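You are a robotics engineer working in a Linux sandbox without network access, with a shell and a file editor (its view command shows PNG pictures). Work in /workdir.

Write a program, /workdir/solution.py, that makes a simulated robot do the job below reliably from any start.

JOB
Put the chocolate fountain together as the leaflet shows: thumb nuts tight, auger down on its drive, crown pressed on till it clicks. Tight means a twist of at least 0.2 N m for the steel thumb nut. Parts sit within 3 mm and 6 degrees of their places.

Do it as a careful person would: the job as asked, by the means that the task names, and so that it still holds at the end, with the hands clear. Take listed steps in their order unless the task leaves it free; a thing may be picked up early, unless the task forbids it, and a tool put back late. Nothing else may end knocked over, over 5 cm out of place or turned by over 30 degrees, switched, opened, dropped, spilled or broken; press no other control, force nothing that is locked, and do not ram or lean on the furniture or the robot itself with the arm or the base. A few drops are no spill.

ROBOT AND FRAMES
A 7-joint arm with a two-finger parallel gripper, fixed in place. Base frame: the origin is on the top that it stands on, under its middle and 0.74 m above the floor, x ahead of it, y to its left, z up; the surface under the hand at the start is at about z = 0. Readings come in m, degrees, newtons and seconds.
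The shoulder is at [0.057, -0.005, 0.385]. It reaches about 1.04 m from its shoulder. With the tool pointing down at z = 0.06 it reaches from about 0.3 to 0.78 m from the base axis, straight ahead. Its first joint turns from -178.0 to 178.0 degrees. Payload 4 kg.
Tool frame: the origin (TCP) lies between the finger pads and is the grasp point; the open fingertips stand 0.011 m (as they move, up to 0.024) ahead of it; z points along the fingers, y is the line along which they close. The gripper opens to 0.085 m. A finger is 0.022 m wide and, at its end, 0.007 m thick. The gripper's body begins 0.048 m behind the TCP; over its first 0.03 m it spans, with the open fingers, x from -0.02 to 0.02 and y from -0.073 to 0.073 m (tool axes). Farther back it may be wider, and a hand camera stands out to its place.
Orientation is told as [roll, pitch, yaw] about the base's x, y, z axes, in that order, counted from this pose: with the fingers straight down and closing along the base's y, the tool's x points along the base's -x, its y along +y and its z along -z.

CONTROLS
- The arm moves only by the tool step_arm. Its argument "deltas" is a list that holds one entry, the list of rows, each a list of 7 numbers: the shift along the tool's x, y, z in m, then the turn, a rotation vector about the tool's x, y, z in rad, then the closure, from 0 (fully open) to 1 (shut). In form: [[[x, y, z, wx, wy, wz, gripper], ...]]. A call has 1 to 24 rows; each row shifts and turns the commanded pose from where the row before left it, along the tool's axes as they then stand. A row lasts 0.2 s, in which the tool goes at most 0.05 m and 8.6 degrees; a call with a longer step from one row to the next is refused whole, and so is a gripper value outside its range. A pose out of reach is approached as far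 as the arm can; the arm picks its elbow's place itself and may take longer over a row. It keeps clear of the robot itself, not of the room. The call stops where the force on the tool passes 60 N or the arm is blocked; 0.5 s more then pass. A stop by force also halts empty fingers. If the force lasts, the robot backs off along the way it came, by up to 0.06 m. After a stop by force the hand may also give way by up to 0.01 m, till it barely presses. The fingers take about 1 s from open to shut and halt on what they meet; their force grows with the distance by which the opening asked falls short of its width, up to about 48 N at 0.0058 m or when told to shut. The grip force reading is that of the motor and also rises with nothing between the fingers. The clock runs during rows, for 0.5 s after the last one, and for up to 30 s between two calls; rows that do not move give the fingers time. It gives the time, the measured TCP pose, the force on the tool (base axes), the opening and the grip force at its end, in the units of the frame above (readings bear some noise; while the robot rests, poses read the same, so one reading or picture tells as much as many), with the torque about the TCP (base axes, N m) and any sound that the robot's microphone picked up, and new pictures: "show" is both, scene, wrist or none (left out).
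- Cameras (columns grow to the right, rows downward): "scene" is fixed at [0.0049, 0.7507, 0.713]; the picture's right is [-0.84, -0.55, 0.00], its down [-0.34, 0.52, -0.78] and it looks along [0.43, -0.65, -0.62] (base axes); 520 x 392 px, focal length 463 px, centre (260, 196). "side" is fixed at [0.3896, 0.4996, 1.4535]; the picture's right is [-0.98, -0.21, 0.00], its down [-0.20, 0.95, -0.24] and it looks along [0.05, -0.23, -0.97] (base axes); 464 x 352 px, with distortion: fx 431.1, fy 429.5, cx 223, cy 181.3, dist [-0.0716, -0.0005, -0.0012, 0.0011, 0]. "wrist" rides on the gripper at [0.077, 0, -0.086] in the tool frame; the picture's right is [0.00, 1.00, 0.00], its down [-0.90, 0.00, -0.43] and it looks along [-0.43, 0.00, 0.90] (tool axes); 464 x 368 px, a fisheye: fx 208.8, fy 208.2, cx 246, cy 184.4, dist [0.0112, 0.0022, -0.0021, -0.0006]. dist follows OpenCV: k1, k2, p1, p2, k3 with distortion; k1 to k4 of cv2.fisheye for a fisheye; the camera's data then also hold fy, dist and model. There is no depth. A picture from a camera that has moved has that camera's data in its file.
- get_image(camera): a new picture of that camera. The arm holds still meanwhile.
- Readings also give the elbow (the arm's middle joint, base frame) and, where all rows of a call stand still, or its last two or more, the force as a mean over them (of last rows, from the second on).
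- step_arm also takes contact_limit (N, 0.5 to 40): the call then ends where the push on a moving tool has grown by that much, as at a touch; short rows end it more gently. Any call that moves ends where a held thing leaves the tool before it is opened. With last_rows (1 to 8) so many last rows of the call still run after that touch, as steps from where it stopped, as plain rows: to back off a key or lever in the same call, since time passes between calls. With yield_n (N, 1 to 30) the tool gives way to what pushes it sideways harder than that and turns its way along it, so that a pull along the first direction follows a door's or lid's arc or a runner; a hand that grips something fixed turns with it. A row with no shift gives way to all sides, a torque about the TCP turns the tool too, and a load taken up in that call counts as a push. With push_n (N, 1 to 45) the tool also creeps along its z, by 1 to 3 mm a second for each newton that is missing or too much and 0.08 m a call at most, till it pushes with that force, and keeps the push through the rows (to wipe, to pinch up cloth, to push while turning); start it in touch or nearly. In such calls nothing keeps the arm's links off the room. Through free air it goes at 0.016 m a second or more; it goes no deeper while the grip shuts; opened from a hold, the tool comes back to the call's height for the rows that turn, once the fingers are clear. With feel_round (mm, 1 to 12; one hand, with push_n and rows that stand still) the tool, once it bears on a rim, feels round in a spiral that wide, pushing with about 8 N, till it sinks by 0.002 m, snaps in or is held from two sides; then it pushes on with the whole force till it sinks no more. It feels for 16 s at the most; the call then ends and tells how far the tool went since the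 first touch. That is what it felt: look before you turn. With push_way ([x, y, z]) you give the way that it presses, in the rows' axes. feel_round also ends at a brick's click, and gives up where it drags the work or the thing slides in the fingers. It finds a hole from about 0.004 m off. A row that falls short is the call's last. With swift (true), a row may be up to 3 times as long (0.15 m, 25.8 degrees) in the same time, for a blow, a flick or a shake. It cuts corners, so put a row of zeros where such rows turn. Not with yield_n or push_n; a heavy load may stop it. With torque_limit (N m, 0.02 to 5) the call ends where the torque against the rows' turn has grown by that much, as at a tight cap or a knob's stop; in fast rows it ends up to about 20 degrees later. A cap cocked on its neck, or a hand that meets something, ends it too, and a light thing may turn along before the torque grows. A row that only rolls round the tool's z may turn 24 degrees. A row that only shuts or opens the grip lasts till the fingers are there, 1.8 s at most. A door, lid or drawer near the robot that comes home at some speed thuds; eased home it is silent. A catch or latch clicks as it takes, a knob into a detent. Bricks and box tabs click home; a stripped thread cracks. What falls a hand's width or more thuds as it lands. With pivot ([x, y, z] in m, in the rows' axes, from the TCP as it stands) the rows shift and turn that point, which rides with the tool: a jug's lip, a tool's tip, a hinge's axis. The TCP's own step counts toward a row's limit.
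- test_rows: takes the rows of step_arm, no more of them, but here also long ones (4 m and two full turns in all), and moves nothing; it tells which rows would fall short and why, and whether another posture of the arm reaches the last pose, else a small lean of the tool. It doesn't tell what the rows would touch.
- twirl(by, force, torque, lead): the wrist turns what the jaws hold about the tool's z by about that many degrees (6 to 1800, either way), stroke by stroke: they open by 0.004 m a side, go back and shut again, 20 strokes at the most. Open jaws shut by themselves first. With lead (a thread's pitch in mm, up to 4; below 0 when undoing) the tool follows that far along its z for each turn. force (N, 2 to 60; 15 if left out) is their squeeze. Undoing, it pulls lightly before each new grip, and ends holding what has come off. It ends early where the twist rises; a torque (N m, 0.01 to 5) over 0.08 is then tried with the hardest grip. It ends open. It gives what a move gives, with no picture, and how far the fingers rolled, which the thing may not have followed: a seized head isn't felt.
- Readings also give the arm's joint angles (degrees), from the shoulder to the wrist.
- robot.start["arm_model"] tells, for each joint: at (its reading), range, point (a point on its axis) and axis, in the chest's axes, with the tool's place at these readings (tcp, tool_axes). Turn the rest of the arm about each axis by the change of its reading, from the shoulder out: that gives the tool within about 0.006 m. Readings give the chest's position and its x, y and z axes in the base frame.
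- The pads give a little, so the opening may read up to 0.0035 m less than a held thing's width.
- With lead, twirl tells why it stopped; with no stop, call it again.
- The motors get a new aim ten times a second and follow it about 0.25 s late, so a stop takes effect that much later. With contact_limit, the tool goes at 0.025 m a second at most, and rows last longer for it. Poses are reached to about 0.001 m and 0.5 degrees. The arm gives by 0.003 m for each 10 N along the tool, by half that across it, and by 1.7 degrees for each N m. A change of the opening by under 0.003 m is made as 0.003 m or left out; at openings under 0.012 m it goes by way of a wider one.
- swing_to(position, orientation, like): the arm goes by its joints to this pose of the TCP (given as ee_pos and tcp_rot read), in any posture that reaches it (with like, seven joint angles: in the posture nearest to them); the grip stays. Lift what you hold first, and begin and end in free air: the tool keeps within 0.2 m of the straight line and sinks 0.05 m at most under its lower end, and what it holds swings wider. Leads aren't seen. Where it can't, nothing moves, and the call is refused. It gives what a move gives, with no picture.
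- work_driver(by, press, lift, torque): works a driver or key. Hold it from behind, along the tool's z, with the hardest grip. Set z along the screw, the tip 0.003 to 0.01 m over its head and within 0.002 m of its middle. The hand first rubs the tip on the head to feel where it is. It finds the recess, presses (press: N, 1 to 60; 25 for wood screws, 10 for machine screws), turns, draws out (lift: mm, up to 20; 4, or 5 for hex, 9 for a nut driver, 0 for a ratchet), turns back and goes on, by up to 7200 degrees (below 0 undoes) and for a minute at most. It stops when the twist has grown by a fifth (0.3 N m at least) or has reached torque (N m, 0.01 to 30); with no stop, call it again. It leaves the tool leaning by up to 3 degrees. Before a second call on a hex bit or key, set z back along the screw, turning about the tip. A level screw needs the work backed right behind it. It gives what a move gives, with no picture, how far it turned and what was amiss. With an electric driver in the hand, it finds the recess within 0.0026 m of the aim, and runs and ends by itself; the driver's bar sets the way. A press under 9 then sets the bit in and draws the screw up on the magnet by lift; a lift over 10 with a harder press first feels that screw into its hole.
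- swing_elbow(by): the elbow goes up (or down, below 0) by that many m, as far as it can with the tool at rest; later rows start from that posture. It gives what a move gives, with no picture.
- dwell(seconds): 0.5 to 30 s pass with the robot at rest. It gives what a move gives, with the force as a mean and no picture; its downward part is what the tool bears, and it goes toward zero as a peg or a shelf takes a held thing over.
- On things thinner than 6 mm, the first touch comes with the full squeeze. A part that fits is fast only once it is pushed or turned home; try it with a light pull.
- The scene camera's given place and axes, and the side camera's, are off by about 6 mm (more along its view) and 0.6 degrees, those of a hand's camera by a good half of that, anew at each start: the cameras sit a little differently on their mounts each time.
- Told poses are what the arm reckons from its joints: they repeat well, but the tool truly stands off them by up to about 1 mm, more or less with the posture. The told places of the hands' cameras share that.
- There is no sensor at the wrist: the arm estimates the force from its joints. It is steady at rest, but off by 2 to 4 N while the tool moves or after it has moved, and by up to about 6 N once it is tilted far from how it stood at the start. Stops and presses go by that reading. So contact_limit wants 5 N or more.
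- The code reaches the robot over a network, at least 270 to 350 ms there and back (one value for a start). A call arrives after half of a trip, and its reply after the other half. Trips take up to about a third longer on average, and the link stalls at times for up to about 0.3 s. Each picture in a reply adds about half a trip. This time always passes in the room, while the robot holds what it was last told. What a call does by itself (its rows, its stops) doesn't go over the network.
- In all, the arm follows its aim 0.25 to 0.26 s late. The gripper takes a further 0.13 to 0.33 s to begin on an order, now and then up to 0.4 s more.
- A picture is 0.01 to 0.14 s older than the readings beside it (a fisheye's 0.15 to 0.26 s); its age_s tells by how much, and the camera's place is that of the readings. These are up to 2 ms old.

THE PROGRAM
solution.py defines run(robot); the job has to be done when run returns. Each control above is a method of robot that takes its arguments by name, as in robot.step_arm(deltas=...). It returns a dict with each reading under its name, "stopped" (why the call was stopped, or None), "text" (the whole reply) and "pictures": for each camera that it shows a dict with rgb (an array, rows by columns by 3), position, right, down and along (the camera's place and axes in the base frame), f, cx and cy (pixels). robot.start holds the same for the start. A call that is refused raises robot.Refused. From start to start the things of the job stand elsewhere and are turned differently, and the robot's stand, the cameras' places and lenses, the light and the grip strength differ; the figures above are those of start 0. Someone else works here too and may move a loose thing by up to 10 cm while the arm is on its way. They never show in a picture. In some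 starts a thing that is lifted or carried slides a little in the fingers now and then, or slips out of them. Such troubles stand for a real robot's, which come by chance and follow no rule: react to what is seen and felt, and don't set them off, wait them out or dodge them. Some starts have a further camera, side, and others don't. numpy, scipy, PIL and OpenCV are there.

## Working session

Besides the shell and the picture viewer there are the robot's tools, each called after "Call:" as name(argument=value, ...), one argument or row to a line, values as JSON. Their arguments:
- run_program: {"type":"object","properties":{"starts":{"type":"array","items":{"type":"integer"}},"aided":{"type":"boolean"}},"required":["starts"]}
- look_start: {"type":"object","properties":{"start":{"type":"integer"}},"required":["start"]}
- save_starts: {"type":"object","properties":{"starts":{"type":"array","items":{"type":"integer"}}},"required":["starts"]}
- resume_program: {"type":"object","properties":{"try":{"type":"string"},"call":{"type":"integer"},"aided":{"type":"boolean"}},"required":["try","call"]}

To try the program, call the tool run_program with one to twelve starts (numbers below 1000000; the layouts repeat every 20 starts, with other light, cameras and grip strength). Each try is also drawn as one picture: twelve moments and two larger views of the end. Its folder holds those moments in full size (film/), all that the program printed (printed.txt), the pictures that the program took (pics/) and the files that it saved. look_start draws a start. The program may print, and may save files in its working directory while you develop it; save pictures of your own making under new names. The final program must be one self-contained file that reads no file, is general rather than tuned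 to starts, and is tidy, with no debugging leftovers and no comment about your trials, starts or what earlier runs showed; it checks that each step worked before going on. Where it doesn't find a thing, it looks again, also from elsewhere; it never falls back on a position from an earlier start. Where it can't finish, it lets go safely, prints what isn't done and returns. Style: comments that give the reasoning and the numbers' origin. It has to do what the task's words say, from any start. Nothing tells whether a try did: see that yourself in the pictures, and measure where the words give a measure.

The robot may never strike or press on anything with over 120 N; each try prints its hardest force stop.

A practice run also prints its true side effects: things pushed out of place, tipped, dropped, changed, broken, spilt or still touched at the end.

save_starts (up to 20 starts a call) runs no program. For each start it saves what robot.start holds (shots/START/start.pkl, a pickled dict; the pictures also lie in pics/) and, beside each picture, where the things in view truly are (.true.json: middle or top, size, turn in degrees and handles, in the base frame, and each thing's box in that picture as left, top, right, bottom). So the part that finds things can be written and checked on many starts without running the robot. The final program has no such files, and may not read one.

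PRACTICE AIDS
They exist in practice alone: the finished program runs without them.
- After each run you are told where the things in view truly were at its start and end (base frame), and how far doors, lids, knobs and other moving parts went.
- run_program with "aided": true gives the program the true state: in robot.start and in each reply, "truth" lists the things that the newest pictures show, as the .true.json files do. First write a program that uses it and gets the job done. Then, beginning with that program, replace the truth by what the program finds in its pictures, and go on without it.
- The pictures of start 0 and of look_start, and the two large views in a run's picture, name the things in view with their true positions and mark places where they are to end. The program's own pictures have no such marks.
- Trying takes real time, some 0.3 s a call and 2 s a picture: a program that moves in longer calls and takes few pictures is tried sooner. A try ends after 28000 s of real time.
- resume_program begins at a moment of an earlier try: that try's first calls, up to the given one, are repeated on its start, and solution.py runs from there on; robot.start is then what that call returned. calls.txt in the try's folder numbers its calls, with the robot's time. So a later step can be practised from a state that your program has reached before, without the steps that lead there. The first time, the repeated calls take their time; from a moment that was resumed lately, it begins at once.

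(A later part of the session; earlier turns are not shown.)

View /workdir/v/s1.png

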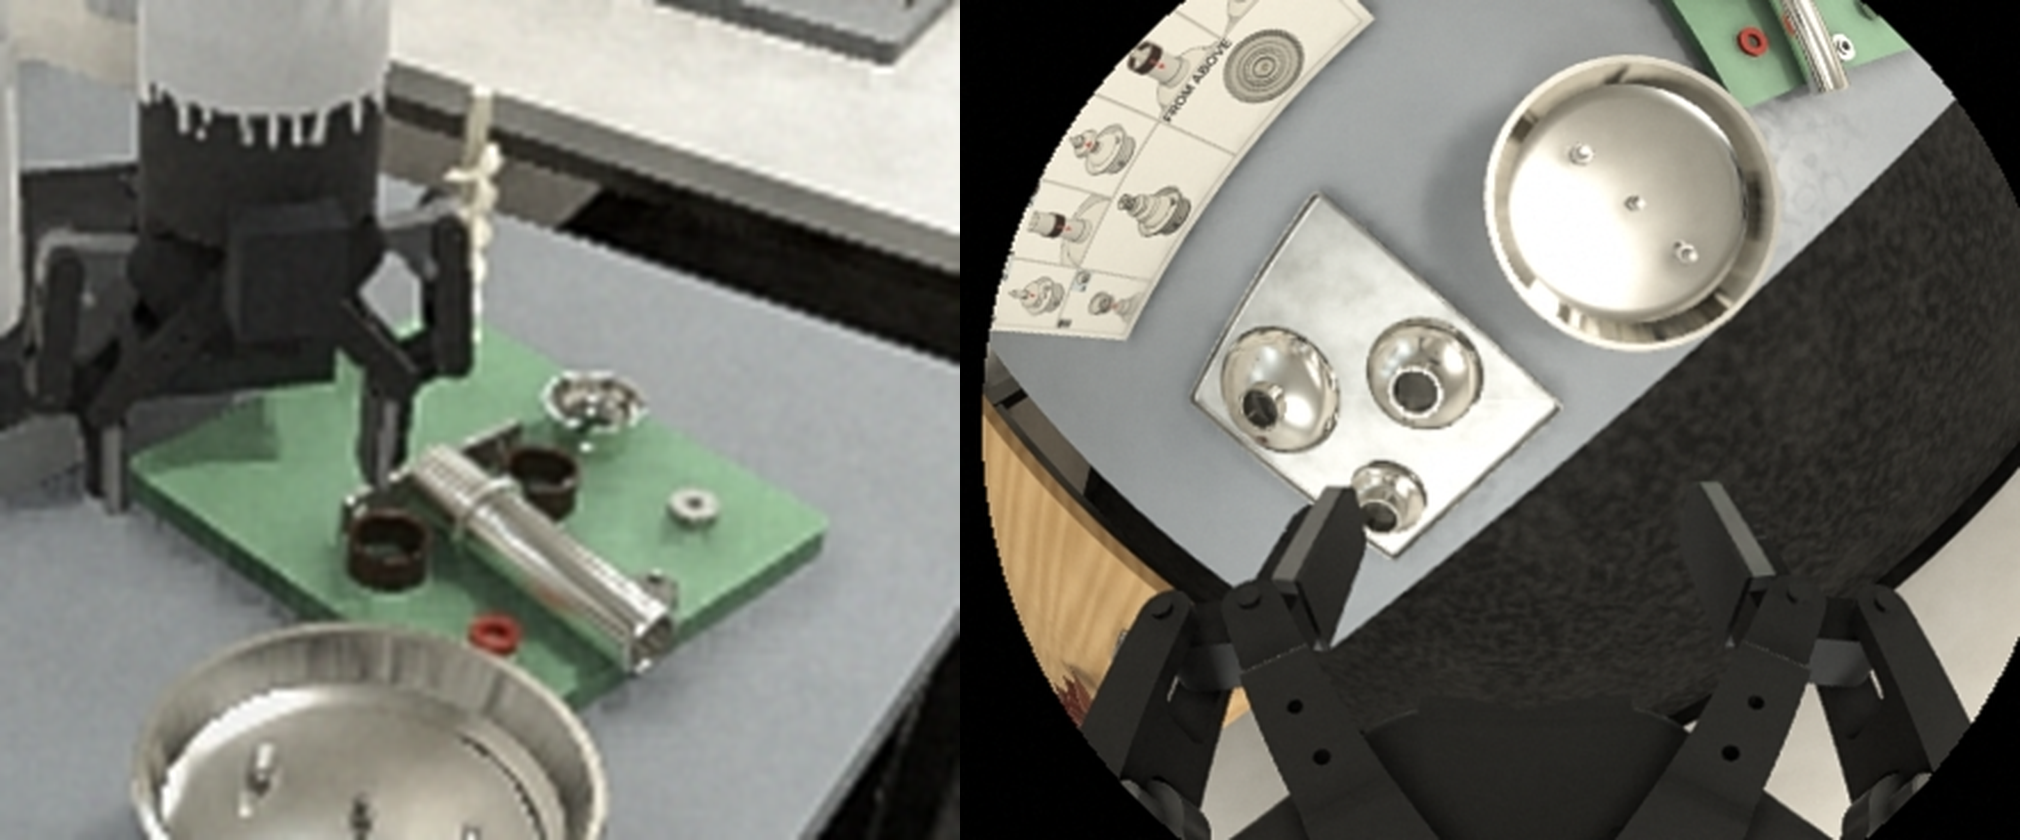

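View /workdir/runs/002_start1/pics/000_scene.png

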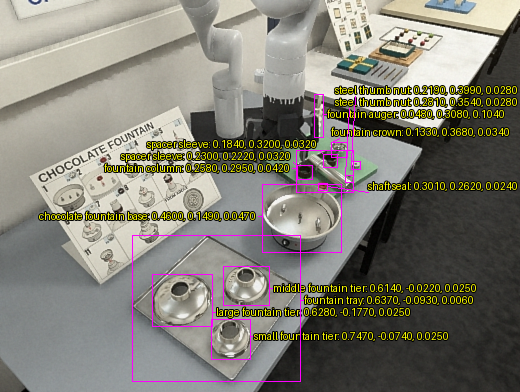

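View /workdir/v/leaf.png

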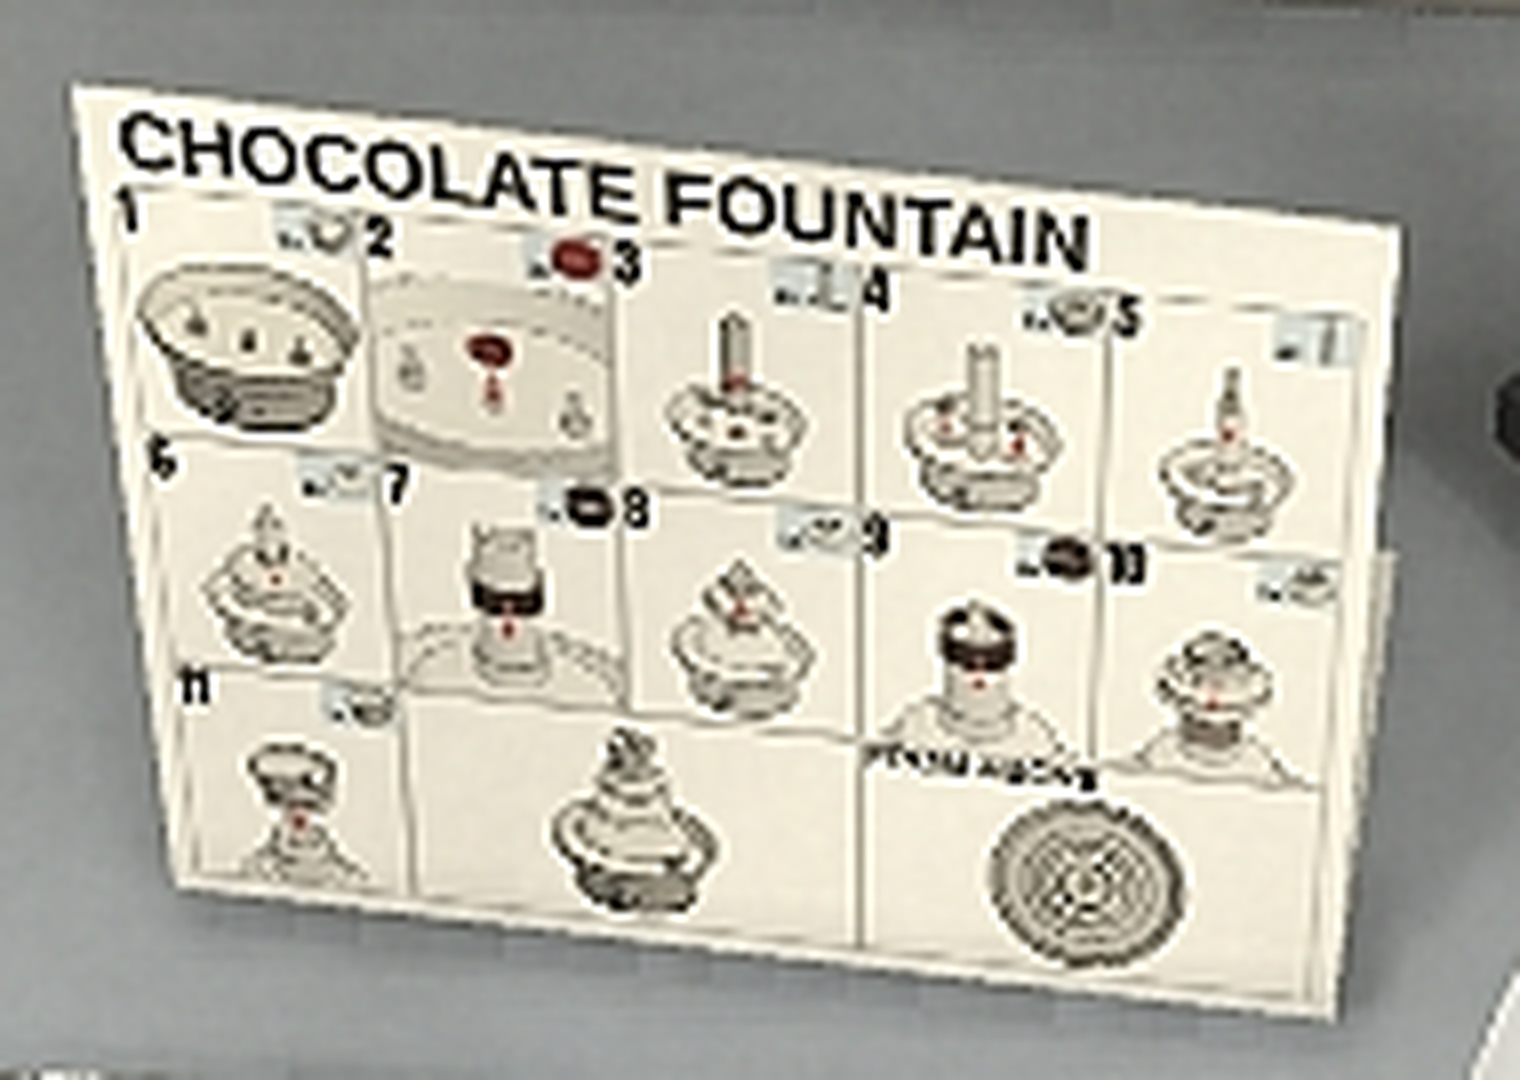

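```bash
cd /workdir; mkdir -p dev; cat > dev/lib0.py <<'E'
import numpy as np, cv2, pickle, json
from scipy.spatial.transform import Rotation as Rot
R0=np.diag([-1.,1.,-1.])
def rot_of(rpy): return Rot.from_euler('xyz',rpy,degrees=True).as_matrix()@R0
def rpy_of(R): return Rot.from_matrix(R@R0).as_euler('xyz',degrees=True)
def down(yaw): return rot_of([0,0,yaw])
CAM_T=np.array([0.077,0,-0.086])
def ray(pic,uv):
    uv=np.atleast_2d(np.asarray(uv,float))
    K=np.array([[pic['f'],0,pic['cx']],[0,pic.get('fy',pic['f']),pic['cy']],[0,0,1]])
    if pic.get('model')=='fisheye':
        x=(uv[:,0]-K[0,2])/K[0,0]; y=(uv[:,1]-K[1,2])/K[1,1]
        td=np.hypot(x,y); t=td.copy(); k=pic['dist']
        for _ in range(8): t=td/(1+k[0]*t**2+k[1]*t**4+k[2]*t**6+k[3]*t**8)
        s=np.sin(t)/np.maximum(td,1e-9)
        d=np.c_[x*s,y*s,np.cos(t)]
    else:
        n=cv2.undistortPoints(uv[:,None],K,np.array(pic.get('dist',np.zeros(5)),float))[:,0]
        d=np.c_[n,np.ones(len(n))]; d/=np.linalg.norm(d,axis=1)[:,None]
    return d@np.array([pic['right'],pic['down'],pic['along']])
def hit(pic,uv,z):
    d=ray(pic,uv); p=np.array(pic['position']); return p+d*((z-p[2])/d[:,2])[:,None]
def proj(pic,P):
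    P=np.asarray(P,float); c=(P-np.array(pic['position']))@np.array([pic['right'],pic['down'],pic['along']]).T
    x,y,z=c[...,0],c[...,1],c[...,2]
    if pic.get('model')=='fisheye':
        r=np.hypot(x,y); t=np.arctan2(r,z); k=pic['dist']
        s=t*(1+k[0]*t**2+k[1]*t**4+k[2]*t**6+k[3]*t**8)/np.maximum(r,1e-12)
        a,b=x*s,y*s
    else:
        a,b=x/z,y/z
        if 'dist' in pic:
            k1,k2,p1,p2,k3=pic['dist']; r2=a*a+b*b; g=1+k1*r2+k2*r2**2+k3*r2**3
            a,b=a*g+2*p1*a*b+p2*(r2+2*a*a),b*g+p1*(r2+2*b*b)+2*p2*a*b
    return np.stack([pic['f']*a+pic['cx'],pic.get('fy',pic['f'])*b+pic['cy']],-1)
class Arm:
    def __init__(s,robot):
        s.r=robot; s.take(robot.start); s.g=0.; s.shots=[]
    def take(s,o):
        s.o=o; s.p=np.array(o['ee_pos']); s.R=rot_of(o['tcp_rot']); return o
    def rows(s,p,R,step=0.04,turn=8.0,g=None):
        g=s.g if g is None else g
        rv=Rot.from_matrix(s.R.T@R).as_rotvec(); d=np.asarray(p)-s.p
        n=int(max(1,np.ceil(np.linalg.norm(d)/step),np.ceil(np.degrees(np.linalg.norm(rv))/turn)))
        out=[]
        for i in range(n):
            Ri=s.R@Rot.from_rotvec(rv*i/n).as_matrix()
            out.append([*(Ri.T@d/n),*(rv/n),g])
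        return [[float(x) for x in r] for r in out]
    def go(s,p,R=None,step=0.04,turn=8.0,g=None,**kw):
        R=s.R if R is None else R
        rows=s.rows(p,R,step,turn,g)
        if g is not None: s.g=g
        for i in range(0,len(rows),24):
            o=s.take(s.r.step_arm(deltas=[rows[i:i+24]],**kw))
            if o['stopped']: print('STOP',o['stopped']); break
        print('go',np.round(p,4),'err',np.round((s.p-p)*1000,1),'rot',o['tcp_rot'],'F',o['ft_force'],'q',o['joint angles'])
        return o
    def shot(s,name,cam='wrist'):
        o=s.r.get_image(camera=cam); pic=o['pictures'][cam]
        s.shots.append(dict(name=name,pic=pic,p=s.p,R=s.R,truth=o.get('truth')))
        pickle.dump(s.shots,open('shots.pkl','wb'))
        return pic
E
python3 - <<'E'
import sys; sys.path.insert(0,'dev')
from lib0 import *
d=pickle.load(open('shots/0/start.pkl','rb'))
p=d['pictures']['scene']
print(hit(p,[[289,127],[384,202]],0.0))
for z in (0.18,0.2,0.22,0.25): print(z,hit(p,[[337,32],[452,88]],z))
print(hit(p,[[370,297],[499,352],[428,198]],0.05))
E
```

```text
[[ 0.61037723 -0.3292305   0.        ]
 [ 0.23323992 -0.14498665  0.        ]]
0.18 [[ 0.64305237 -0.68549506  0.18      ]
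 [ 0.20389553 -0.46555686  0.18      ]]
0.2 [[ 0.61910669 -0.63160406  0.2       ]
 [ 0.19642853 -0.41991871  0.2       ]]
0.22 [[ 0.59516101 -0.57771306  0.22      ]
 [ 0.18896153 -0.37428055  0.22      ]]
0.25 [[ 0.55924249 -0.49687657  0.25      ]
 [ 0.17776103 -0.30582332  0.25      ]]
[[ 0.13662293  0.18958597  0.05      ]
 [-0.08173749  0.18000225  0.05      ]
 [ 0.13854773 -0.15133209  0.05      ]]
```

```bash
cd /workdir; cat > dev/e1.py <<'E'
def campose(target,dist,yaw,tilt):
    # tool pose for which the wrist camera looks at target from dist; tilt = extra lean about tool y
    R=down(yaw)@Rot.from_euler('y',-tilt,degrees=True).as_matrix()
    along=R@np.array([-0.43,0,0.903])
    c=np.array(target)-dist*along
    return c-R@CAM_T,R
def run(robot):
    a=Arm(robot)
    print(robot.start.get('truth'))
    bl=np.array([0.61,-0.329,0]); br=np.array([0.233,-0.145,0]); tl=np.array([0.559,-0.497,0.25])
    a.go([0.5,-0.05,0.36],down(-110))
    for v in (0.7,0.35):
        for u in ((0.18,0.5,0.82) if v>.5 else (0.82,0.5,0.18)):
            t=bl+u*(br-bl)+v*(tl-bl)
            p,R=campose(t,0.165,-116,20)
            a.go(p,R); a.r.dwell(seconds=0.5); a.shot('leaf')
    a.go([0.5,-0.1,0.3],down(-60))
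    b=np.array([0.485,-0.026,0.06])
    for yaw,tilt,d in ((-60,0,0.2),(37,-25,0.2),(37,0,0.16),(37,25,0.17),(37,40,0.2)):
        p,R=campose(b,d,yaw,tilt); a.go(p,R); a.r.dwell(seconds=0.5); a.shot('bowl'); 
    a.shot('sc','scene')
    a.go([0.45,0.1,0.3],down(100))
    for t,yaw,tilt,d in (((0.355,0.24,0.03),150,0,0.15),((0.355,0.24,0.03),170,35,0.15),((0.25,0.3,0.035),190,30,0.15),((0.168,0.185,0.04),198,20,0.2),((0.168,0.185,0.15),198,40,0.2),((0.129,0.304,0.12),198,40,0.21)):
        p,R=campose(t,d,yaw,tilt); a.go(p,R); a.r.dwell(seconds=0.5); a.shot('parts'); 
    a.shot('sc','scene')
E
cat dev/lib0.py dev/e1.py > solution.py
```

```text
(no output)
```

Call:
run_program(
  starts=[0],
  aided=true,
)

```text
start 0: the program ran to its end; ended at 74 s after 56 calls; force stops 0; side effects: none; picture: runs/003_start0/film.png
truly, at the start (base frame, m): chocolate fountain base middle [0.485, -0.026, 0.047], turned 127.0 degrees; shaft seal middle [0.368, 0.204, 0.024], turned 108.0 degrees; fountain column middle [0.168, 0.185, 0.105], turned 108.0 degrees; fountain auger middle [0.129, 0.304, 0.104], turned 108.0 degrees; large fountain tier middle [0.731, -0.268, 0.025], turned 133.0 degrees; spacer sleeve middle [0.282, 0.178, 0.032], turned 108.0 degrees; middle fountain tier middle [0.727, -0.112, 0.025], turned 133.0 degrees; spacer sleeve middle [0.254, 0.261, 0.032], turned 108.0 degrees; small fountain tier middle [0.856, -0.172, 0.025], turned 133.0 degrees; fountain crown middle [0.226, 0.345, 0.034], turned 108.0 degrees; steel thumb nut middle [0.342, 0.28, 0.028], turned 108.0 degrees; steel thumb nut middle [0.317, 0.356, 0.028], turned 108.0 degrees; fountain tray middle [0.746, -0.185, 0.006], turned 133.0 degrees
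truly, at the end (base frame, m): chocolate fountain base middle [0.485, -0.026, 0.047], turned 127.0 degrees; shaft seal middle [0.368, 0.204, 0.024], turned 108.0 degrees; fountain column middle [0.168, 0.185, 0.105], turned 108.0 degrees; fountain auger middle [0.129, 0.304, 0.104], turned 108.0 degrees; large fountain tier middle [0.731, -0.268, 0.025], turned 133.0 degrees; spacer sleeve middle [0.282, 0.178, 0.032], turned 108.0 degrees; middle fountain tier middle [0.727, -0.112, 0.025], turned 133.0 degrees; spacer sleeve middle [0.254, 0.261, 0.032], turned 108.0 degrees; small fountain tier middle [0.856, -0.172, 0.025], turned 133.0 degrees; fountain crown middle [0.226, 0.345, 0.034], turned 108.0 degrees; steel thumb nut middle [0.342, 0.28, 0.028], turned 108.0 degrees; steel thumb nut middle [0.317, 0.356, 0.028], turned 108.0 degrees; fountain parts board middle [0.244, 0.258, 0.01], turned 108.0 degrees
2721 -0.2815  0.2363] err [-0.   0.5  0.9] rot [0.4, -20.2, -116.0] F [2.0, -2.1, 1.0] q [-54.2, 20.5, -23.1, 125.3, 44.3, 42.0, 61.5]
go [ 0.29   -0.2227  0.1488] err [ 0.2  0.5 -0.8] rot [-0.5, -20.2, -115.9] F [1.3, -0.4, -1.5] q [-37.1, 33.5, -16.4, 132.0, 62.0, 33.4, 29.2]
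go [ 0.4106 -0.2815  0.1488] err [-0.3 -0.4 -0.1] rot [-0.1, -19.7, -116.2] F [-0.8, -3.3, -3.5] q [-39.5, 42.6, -20.8, 106.9, 50.3, 46.0, 47.3]
go [ 0.5312 -0.3404  0.1488] err [-0.1 -0.2  0.6] rot [-0.1, -19.7, -116.1] F [0.4, -0.7, -0.7] q [-37.2, 54.7, -22.2, 77.0, 44.6, 60.4, 61.3]
go [ 0.5 -0.1  0.3] err [-1.3  1.1 -0.7] rot [-0.2, -0.4, -59.7] F [1.1, 0.2, -1.9] q [-46.8, 36.1, -55.3, 93.9, 32.2, 67.2, 103.9]
go [ 0.4805 -0.0182  0.1546] err [ 0.7  0.2 -0.8] rot [0.0, -0.2, -59.9] F [2.5, 0.7, -0.5] q [-30.8, 44.8, -43.2, 109.4, 44.3, 44.0, 82.2]
go [ 0.5104 -0.0068  0.1495] err [-0.1 -0.1  0.2] rot [0.4, 24.9, 37.0] F [-0.4, -1.3, -2.1] q [-20.0, 66.6, -57.4, 80.0, 54.2, 89.9, 171.9]
go [ 0.4915 -0.0211  0.1185] err [ 0.4 -0.3  0.4] rot [0.0, 0.0, 36.9] F [-0.5, 2.3, -1.0] q [-40.3, 62.3, -63.7, 107.8, 67.9, 58.9, 162.1]
go [ 0.465  -0.041   0.1228] err [-0.1  0.6 -0.3] rot [-0.2, -24.9, 37.3] F [0.6, 1.7, 0.9] q [-63.4, 63.4, -65.2, 128.8, 97.6, 32.4, 148.9]
STOP stopped in row 2: the arm was blocked (upper arm on something outside); the commanded pose is now the measured one
go [ 0.4309 -0.0667  0.1267] err [ 7.3  7.6 -2.7] rot [-0.1, -35.6, 37.3] F [-0.3, 1.0, -1.0] q [-77.8, 69.9, -65.0, 135.3, 115.5, 25.7, 145.8]
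go [0.45 0.1  0.3 ] err [ 0.   0.5 -1.7] rot [-0.1, 0.1, 99.8] F [2.2, -1.0, -1.5] q [23.3, 19.5, 11.7, 104.4, 175.5, -56.6, 90.1]
go [0.3442 0.2462 0.0794] err [-0.5 -0.6  2.3] rot [0.0, 0.0, 150.1] F [2.3, 0.6, -2.4] q [48.9, 43.2, 11.4, 121.1, 154.2, -18.0, 134.2]
go [0.3728 0.2369 0.0777] err [-0.5  0.9  0.1] rot [-0.1, -34.9, 170.1] F [1.1, -0.9, -2.0] q [21.4, 59.6, -2.5, 88.5, 161.8, -63.1, 159.6]
go [0.2637 0.3024 0.0841] err [ 0.1 -0.   0.2] rot [-0.1, -29.9, -169.8] F [0.9, -0.2, -3.9] q [38.7, 54.4, -6.3, 98.6, 166.4, -53.4, 157.3]
go [0.2068 0.1976 0.1258] err [-0.  -0.   0.5] rot [0.1, -20.1, -162.2] F [-0.8, 1.3, -2.2] q [38.4, 37.5, -6.1, 127.1, 171.3, -34.0, 162.1]
go [0.2324 0.2059 0.2167] err [ 0.9 -0.1  0.3] rot [-0.1, -39.8, -162.0] F [-1.8, -2.8, -4.1] q [30.5, 39.8, -8.6, 104.8, 171.8, -73.4, 164.0]
go [0.202  0.3277 0.1908] err [-0.1 -0.4 -1. ] rot [0.0, -40.1, -162.1] F [-1.2, -1.9, -3.2] q [42.2, 48.4, -11.9, 92.5, 166.7, -74.0, 152.7]
```

```bash
cd /workdir; ls runs/003_start0 runs/003_start0/pics | head -70; cat > dev/mont.py <<'E'
import sys,pickle,numpy as np,cv2
def mont(ims,cols,out,scale=1):
    ims=[cv2.resize(i,None,fx=scale,fy=scale,interpolation=cv2.INTER_CUBIC) if scale!=1 else i for i in ims]
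    h=max(i.shape[0] for i in ims); w=max(i.shape[1] for i in ims); rows=(len(ims)+cols-1)//cols
    M=np.zeros((rows*h,cols*w,3),np.uint8)
    for k,i in enumerate(ims): M[(k//cols)*h:(k//cols)*h+i.shape[0],(k%cols)*w:(k%cols)*w+i.shape[1]]=i
    cv2.imwrite(out,M[...,::-1])
E
python3 - <<'E'
import sys; sys.path.insert(0,'dev')
from mont import *
S=pickle.load(open('runs/003_start0/shots.pkl','rb'))
print([s['name'] for s in S])
L=[s['pic']['rgb'][20:270,90:400] for s in S if s['name']=='leaf']
mont(L[:3]+L[:2:-1],3,'v/a.png',2.1)
mont([s['pic']['rgb'][20:300,70:420] for s in S if s['name']=='bowl']+[S[11]['pic']['rgb'][0:280,100:450]],3,'v/b.png',1.9)
mont([s['pic']['rgb'][0:300,70:420] for s in S if s['name']=='parts'],3,'v/c.png',1.9)
E
```

```text
runs/003_start0:
calls.txt
film
film.png
pics
printed.txt
shots.pkl
solution.py

runs/003_start0/pics:
000_scene.json
000_scene.png
000_side.json
000_side.png
000_wrist.json
000_wrist.png
005_wrist.json
005_wrist.png
008_wrist.json
008_wrist.png
012_wrist.json
012_wrist.png
015_wrist.json
015_wrist.png
019_wrist.json
019_wrist.png
022_wrist.json
022_wrist.png
027_wrist.json
027_wrist.png
031_wrist.json
031_wrist.png
034_wrist.json
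034_wrist.png
038_wrist.json
038_wrist.png
042_wrist.json
042_wrist.png
043_scene.json
043_scene.png
048_wrist.json
048_wrist.png
052_wrist.json
052_wrist.png
055_wrist.json
055_wrist.png
059_wrist.json
059_wrist.png
062_wrist.json
062_wrist.png
066_wrist.json
066_wrist.png
067_scene.json
067_scene.png
['leaf', 'leaf', 'leaf', 'leaf', 'leaf', 'leaf', 'bowl', 'bowl', 'bowl', 'bowl', 'bowl', 'sc', 'parts', 'parts', 'parts', 'parts', 'parts', 'parts', 'sc']
```

View /workdir/v/a.png

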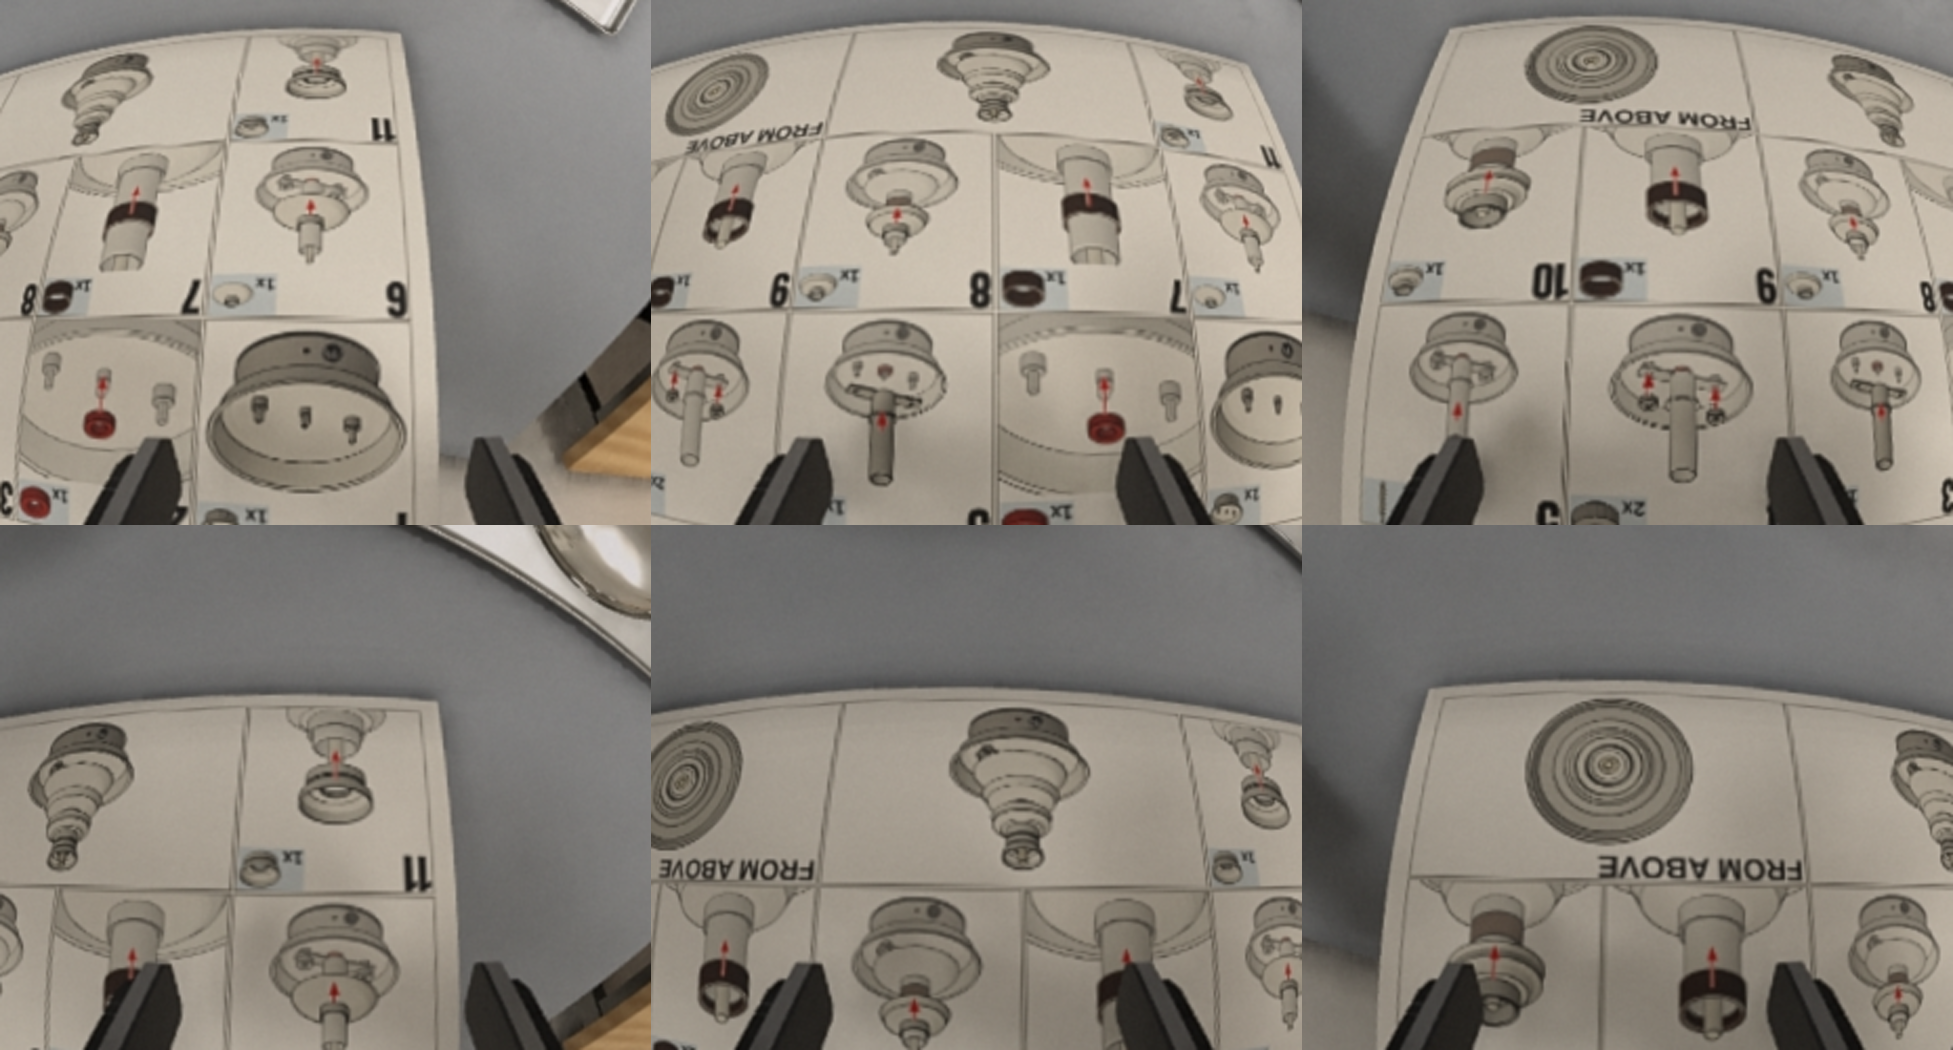

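View /workdir/v/b.png

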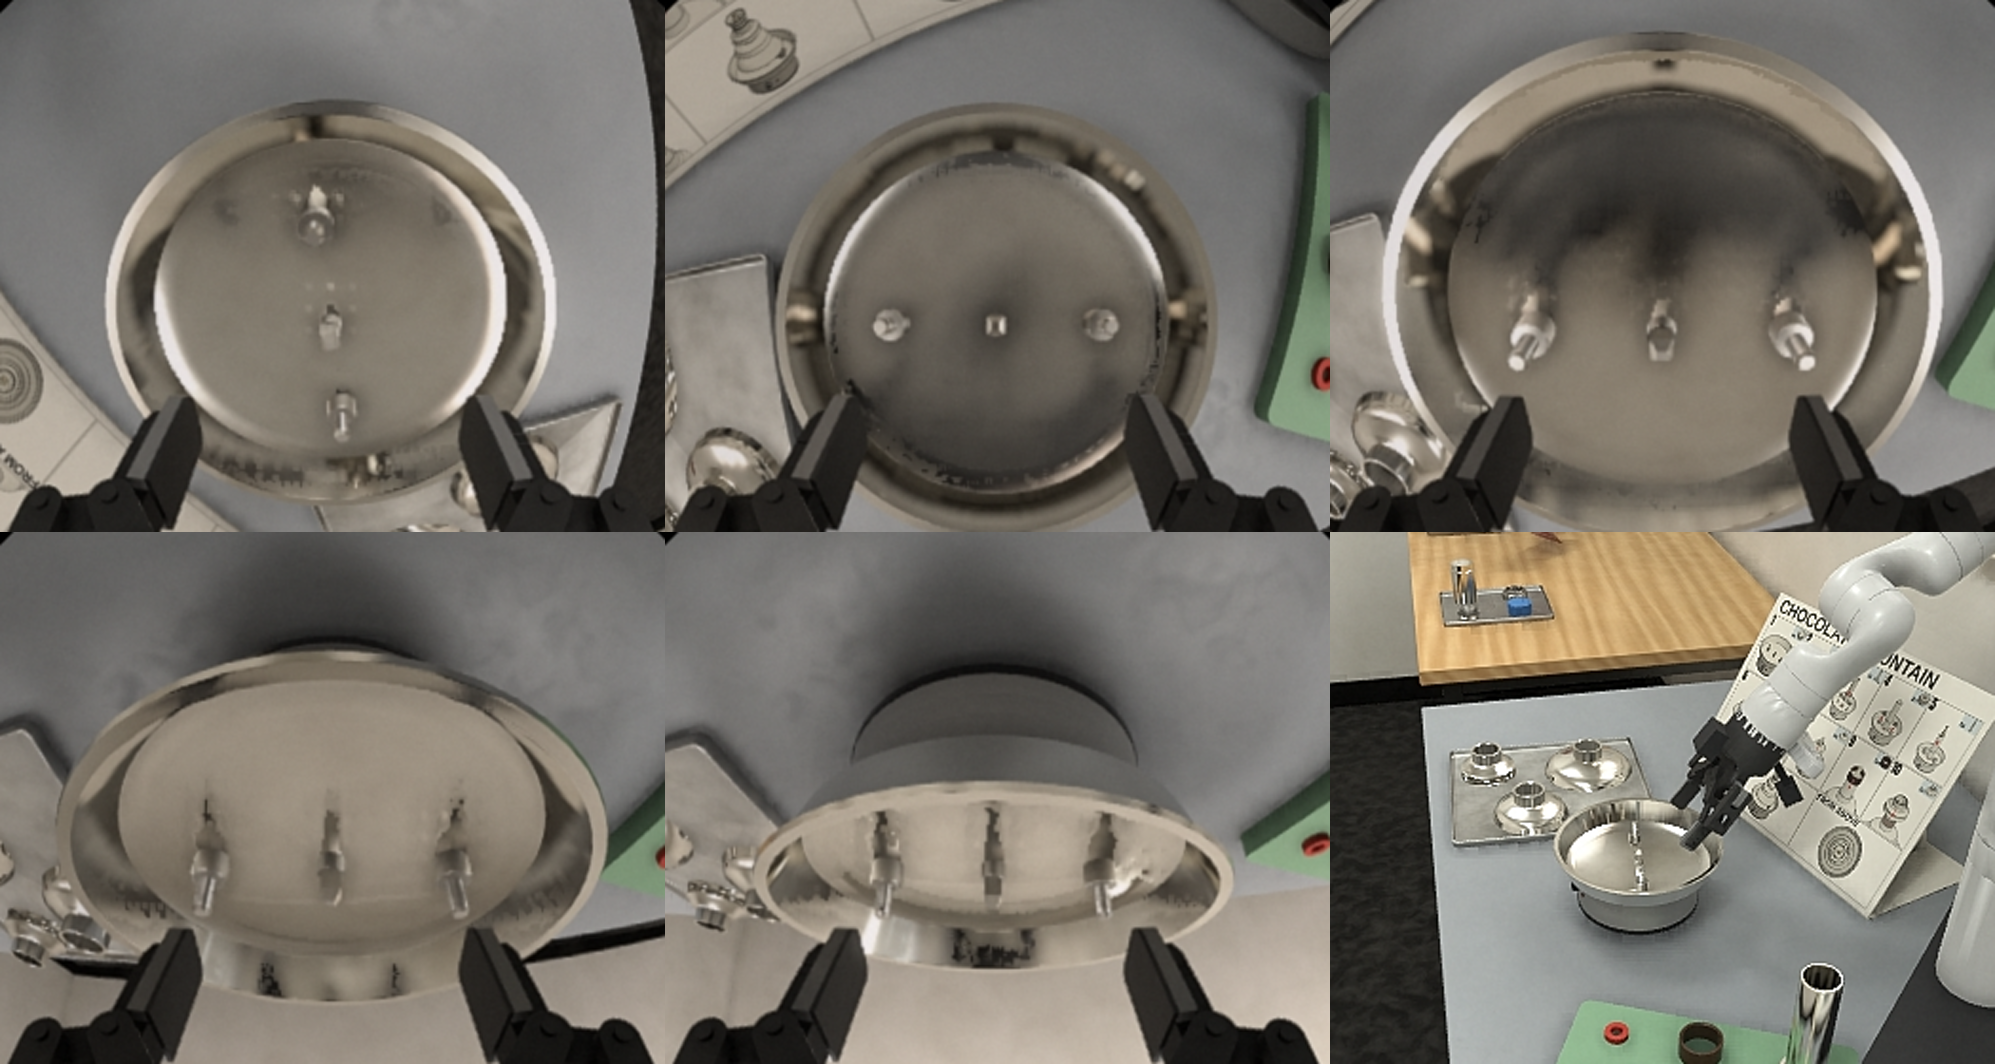

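View /workdir/v/c.png

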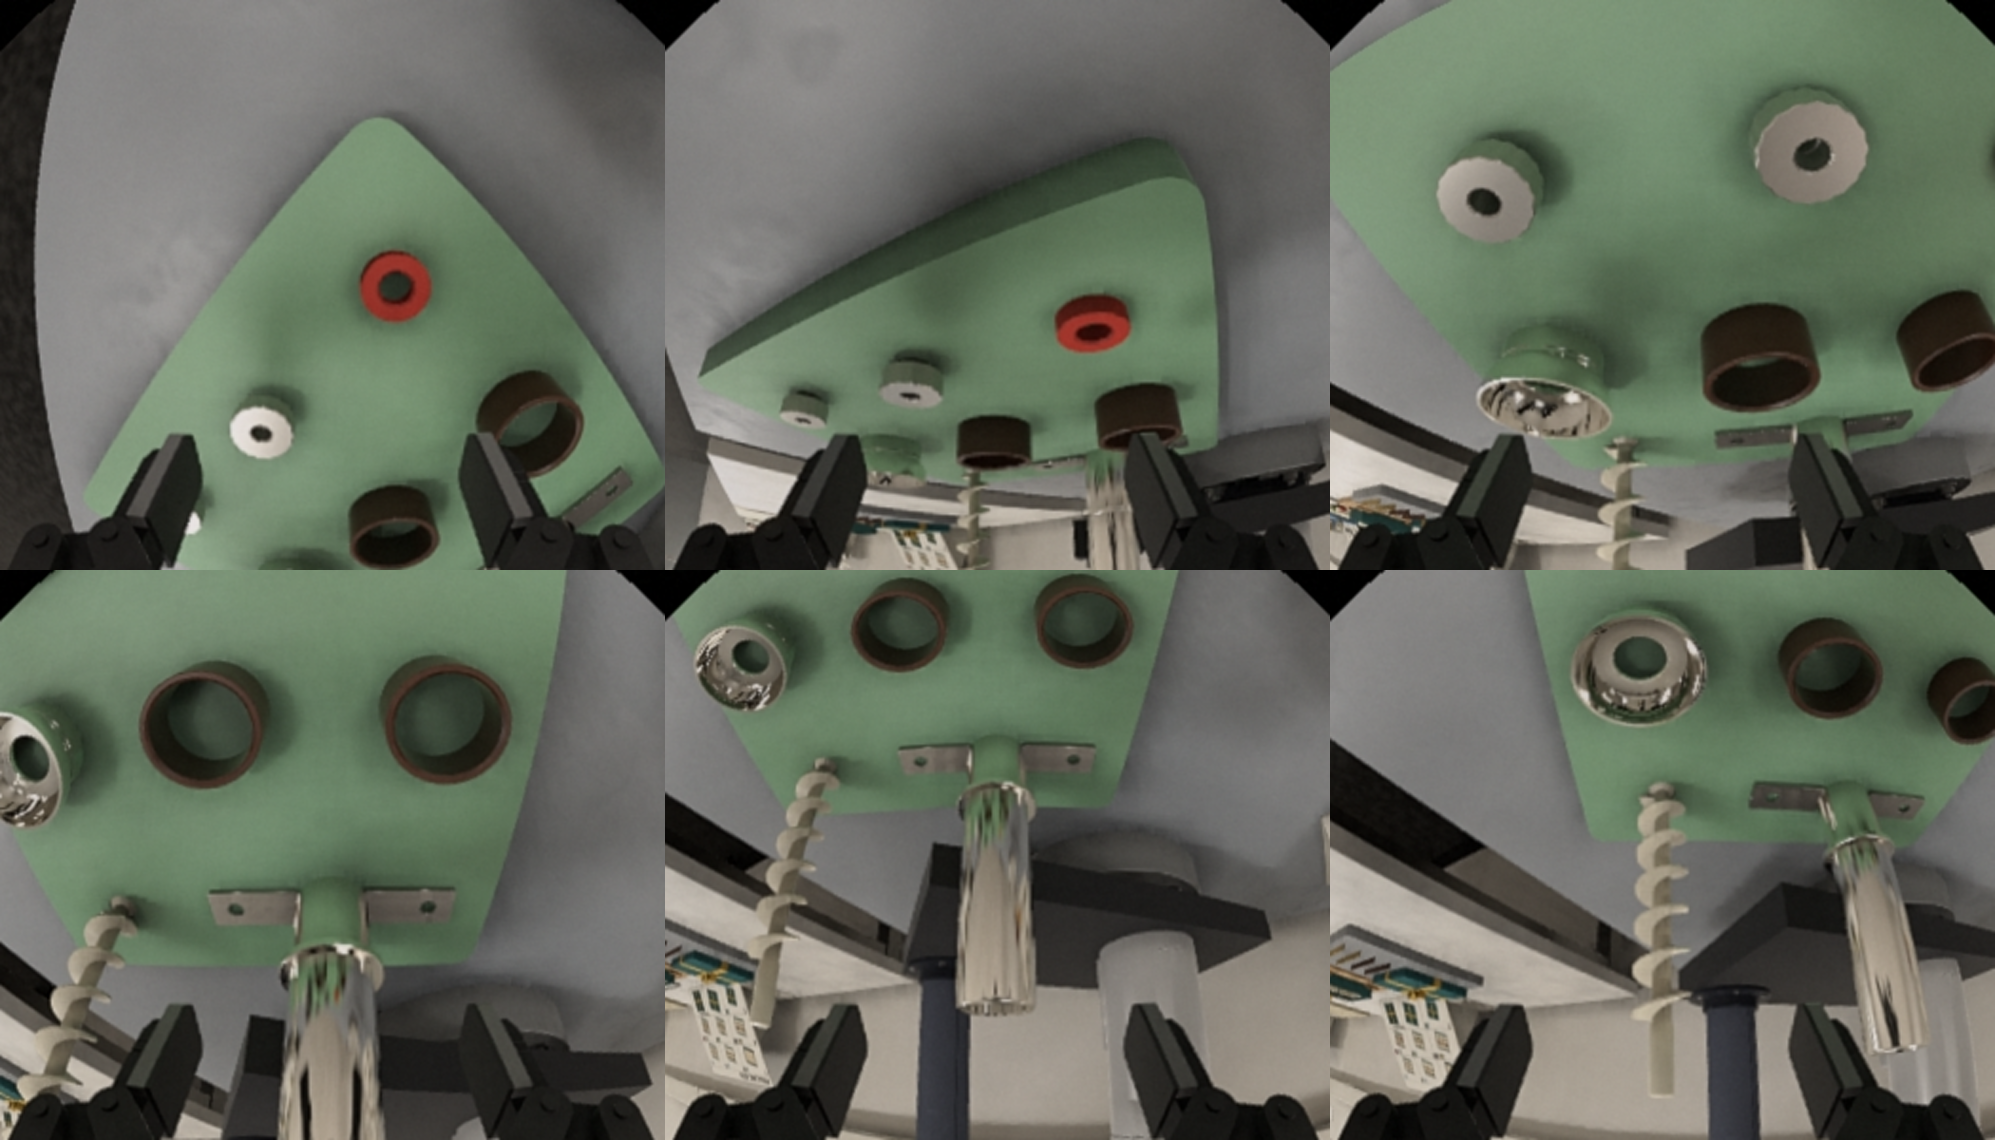

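```bash
cd /workdir; cat > dev/vis.py <<'E'
import sys; sys.path.insert(0,'/workdir/dev')
from lib0 import *
from mont import mont
def elev(pic,c,ax,xr,zr,res=0.0002,grid=0.01):
    """picture resampled on the vertical plane through c along ax"""
    ax=np.array([np.cos(np.radians(ax)),np.sin(np.radians(ax)),0])
    xs=np.arange(xr[0],xr[1],res); zs=np.arange(zr[1],zr[0],-res)
    P=np.array([c[0],c[1],0])+xs[None,:,None]*ax+zs[:,None,None]*np.array([0,0,1])
    uv=proj(pic,P).astype(np.float32)
    im=cv2.remap(pic['rgb'],uv[...,0],uv[...,1],cv2.INTER_CUBIC)
    return gridon(im,xr,zr,res,grid)
def plan(pic,c,z,ax,xr,yr,res=0.0002,grid=0.01):
    a=np.radians(ax); ex=np.array([np.cos(a),np.sin(a),0]); ey=np.array([-np.sin(a),np.cos(a),0])
    xs=np.arange(xr[0],xr[1],res); ys=np.arange(yr[1],yr[0],-res)
    P=np.array([c[0],c[1],z])+xs[None,:,None]*ex+ys[:,None,None]*ey
    uv=proj(pic,P).astype(np.float32)
    im=cv2.remap(pic['rgb'],uv[...,0],uv[...,1],cv2.INTER_CUBIC)
    return gridon(im,xr,yr,res,grid)
def gridon(im,xr,zr,res,grid):
    if not grid: return im
    im=im.copy()
    for x in np.arange(np.ceil(xr[0]/grid)*grid,xr[1],grid):
        u=int(round((x-xr[0])/res)); im[::6,min(u,im.shape[1]-1)]=(255,255,0); cv2.putText(im,f'{x*1000:.0f}',(u+2,12),0,0.4,(255,255,0))
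    for z in np.arange(np.ceil(zr[0]/grid)*grid,zr[1],grid):
        v=int(round((zr[1]-z)/res)); im[min(v,im.shape[0]-1),::6]=(255,255,0); cv2.putText(im,f'{z*1000:.0f}',(2,v-2),0,0.4,(255,255,0))
    return im
E
python3 - <<'E'
import sys; sys.path.insert(0,'dev')
from vis import *
S=pickle.load(open('runs/003_start0/shots.pkl','rb'))
B=[s['pic'] for s in S if s['name']=='bowl']
c=(0.485,-0.026)
ims=[elev(B[i],c,127,(-0.07,0.07),(0.045,0.105),0.00015) for i in (2,3,4)]+[plan(B[1],c,0.08,127,(-0.07,0.07),(-0.03,0.03),0.00015)]
mont(ims,2,'v/a.png')
P=[s['pic'] for s in S if s['name']=='parts']
ims=[elev(P[4],(0.168,0.185),108,(-0.075,0.075),(0.01,0.21),0.00022),elev(P[5],(0.129,0.304),108,(-0.03,0.03),(0.01,0.21),0.00022),plan(P[3],(0.168,0.185),0.023,18,(-0.03,0.03),(-0.1,0.1),0.00022),elev(P[2],(0.226,0.345),100,(-0.04,0.04),(0.0,0.08),0.00015)]
cv2.imwrite('v/b.png',np.hstack([np.pad(i,((0,915-i.shape[0]),(0,5),(0,0))) for i in ims])[...,::-1])
print(S[0]['truth'])
E
```

```text
[{'name': 'chocolate fountain base', 'centre': [0.485, -0.026, 0.047], 'size': [0.208, 0.203, 0.093], 'yaw': 127.0, 'tilt': 0, 'foot_top_z': [0.0, 0.093]}, {'name': 'shaft seal', 'centre': [0.368, 0.204, 0.024], 'size': [0.026, 0.026, 0.008], 'yaw': 108.0, 'tilt': 0, 'foot_top_z': [0.02, 0.028]}, {'name': 'fountain column', 'centre': [0.168, 0.185, 0.105], 'size': [0.132, 0.046, 0.17], 'yaw': 108.0, 'tilt': 0, 'foot_top_z': [0.02, 0.19]}, {'name': 'fountain auger', 'centre': [0.129, 0.304, 0.104], 'size': [0.029, 0.029, 0.2], 'yaw': 108.0, 'tilt': 0, 'foot_top_z': [0.004, 0.204]}, {'name': 'large fountain tier', 'centre': [0.731, -0.268, 0.025], 'size': [0.14, 0.133, 0.042], 'yaw': 133.0, 'tilt': 0, 'foot_top_z': [0.004, 0.046]}, {'name': 'spacer sleeve', 'centre': [0.282, 0.178, 0.032], 'size':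 [0.046, 0.044, 0.023], 'yaw': 108.0, 'tilt': 0, 'foot_top_z': [0.02, 0.043]}, {'name': 'middle fountain tier', 'centre': [0.727, -0.112, 0.025], 'size': [0.112, 0.107, 0.042], 'yaw': 133.0, 'tilt': 0, 'foot_top_z': [0.004, 0.046]}, {'name': 'spacer sleeve', 'centre': [0.254, 0.261, 0.032], 'size': [0.046, 0.044, 0.023], 'yaw': 108.0, 'tilt': 0, 'foot_top_z': [0.02, 0.043]}, {'name': 'small fountain tier', 'centre': [0.856, -0.172, 0.025], 'size': [0.086, 0.082, 0.042], 'yaw': 133.0, 'tilt': 0, 'foot_top_z': [0.004, 0.046]}, {'name': 'fountain crown', 'centre': [0.226, 0.345, 0.034], 'size': [0.057, 0.054, 0.028], 'yaw': 108.0, 'tilt': 0, 'foot_top_z': [0.02, 0.048]}, {'name': 'steel thumb nut', 'centre': [0.342, 0.28, 0.028], 'size': [0.027, 0.027, 0.015], 'yaw': 108.0, 'tilt': 0, 'foot_top_z': [0.02, 0.035]}, {'name': 'steel thumb nut', 'centre': [0.317, 0.356, 0.028], 'size': [0.027, 0.027, 0.015], 'yaw': 108.0, 'tilt': 0, 'foot_top_z': [0.02, 0.035]}, {'name': 'fountain leaflet', 'centre': [0.361, -0.331, 0.133], 'size': [0.42, 0.193, 0.265], 'yaw': 152.0, 'tilt': 0, 'foot_top_z': [0.0, 0.265]}, {'name': 'fountain tray', 'centre': [0.746, -0.185, 0.006], 'size': [0.27, 0.3, 0.012], 'yaw': 133.0, 'tilt': 0, 'foot_top_z': [0.0, 0.012]}]
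```

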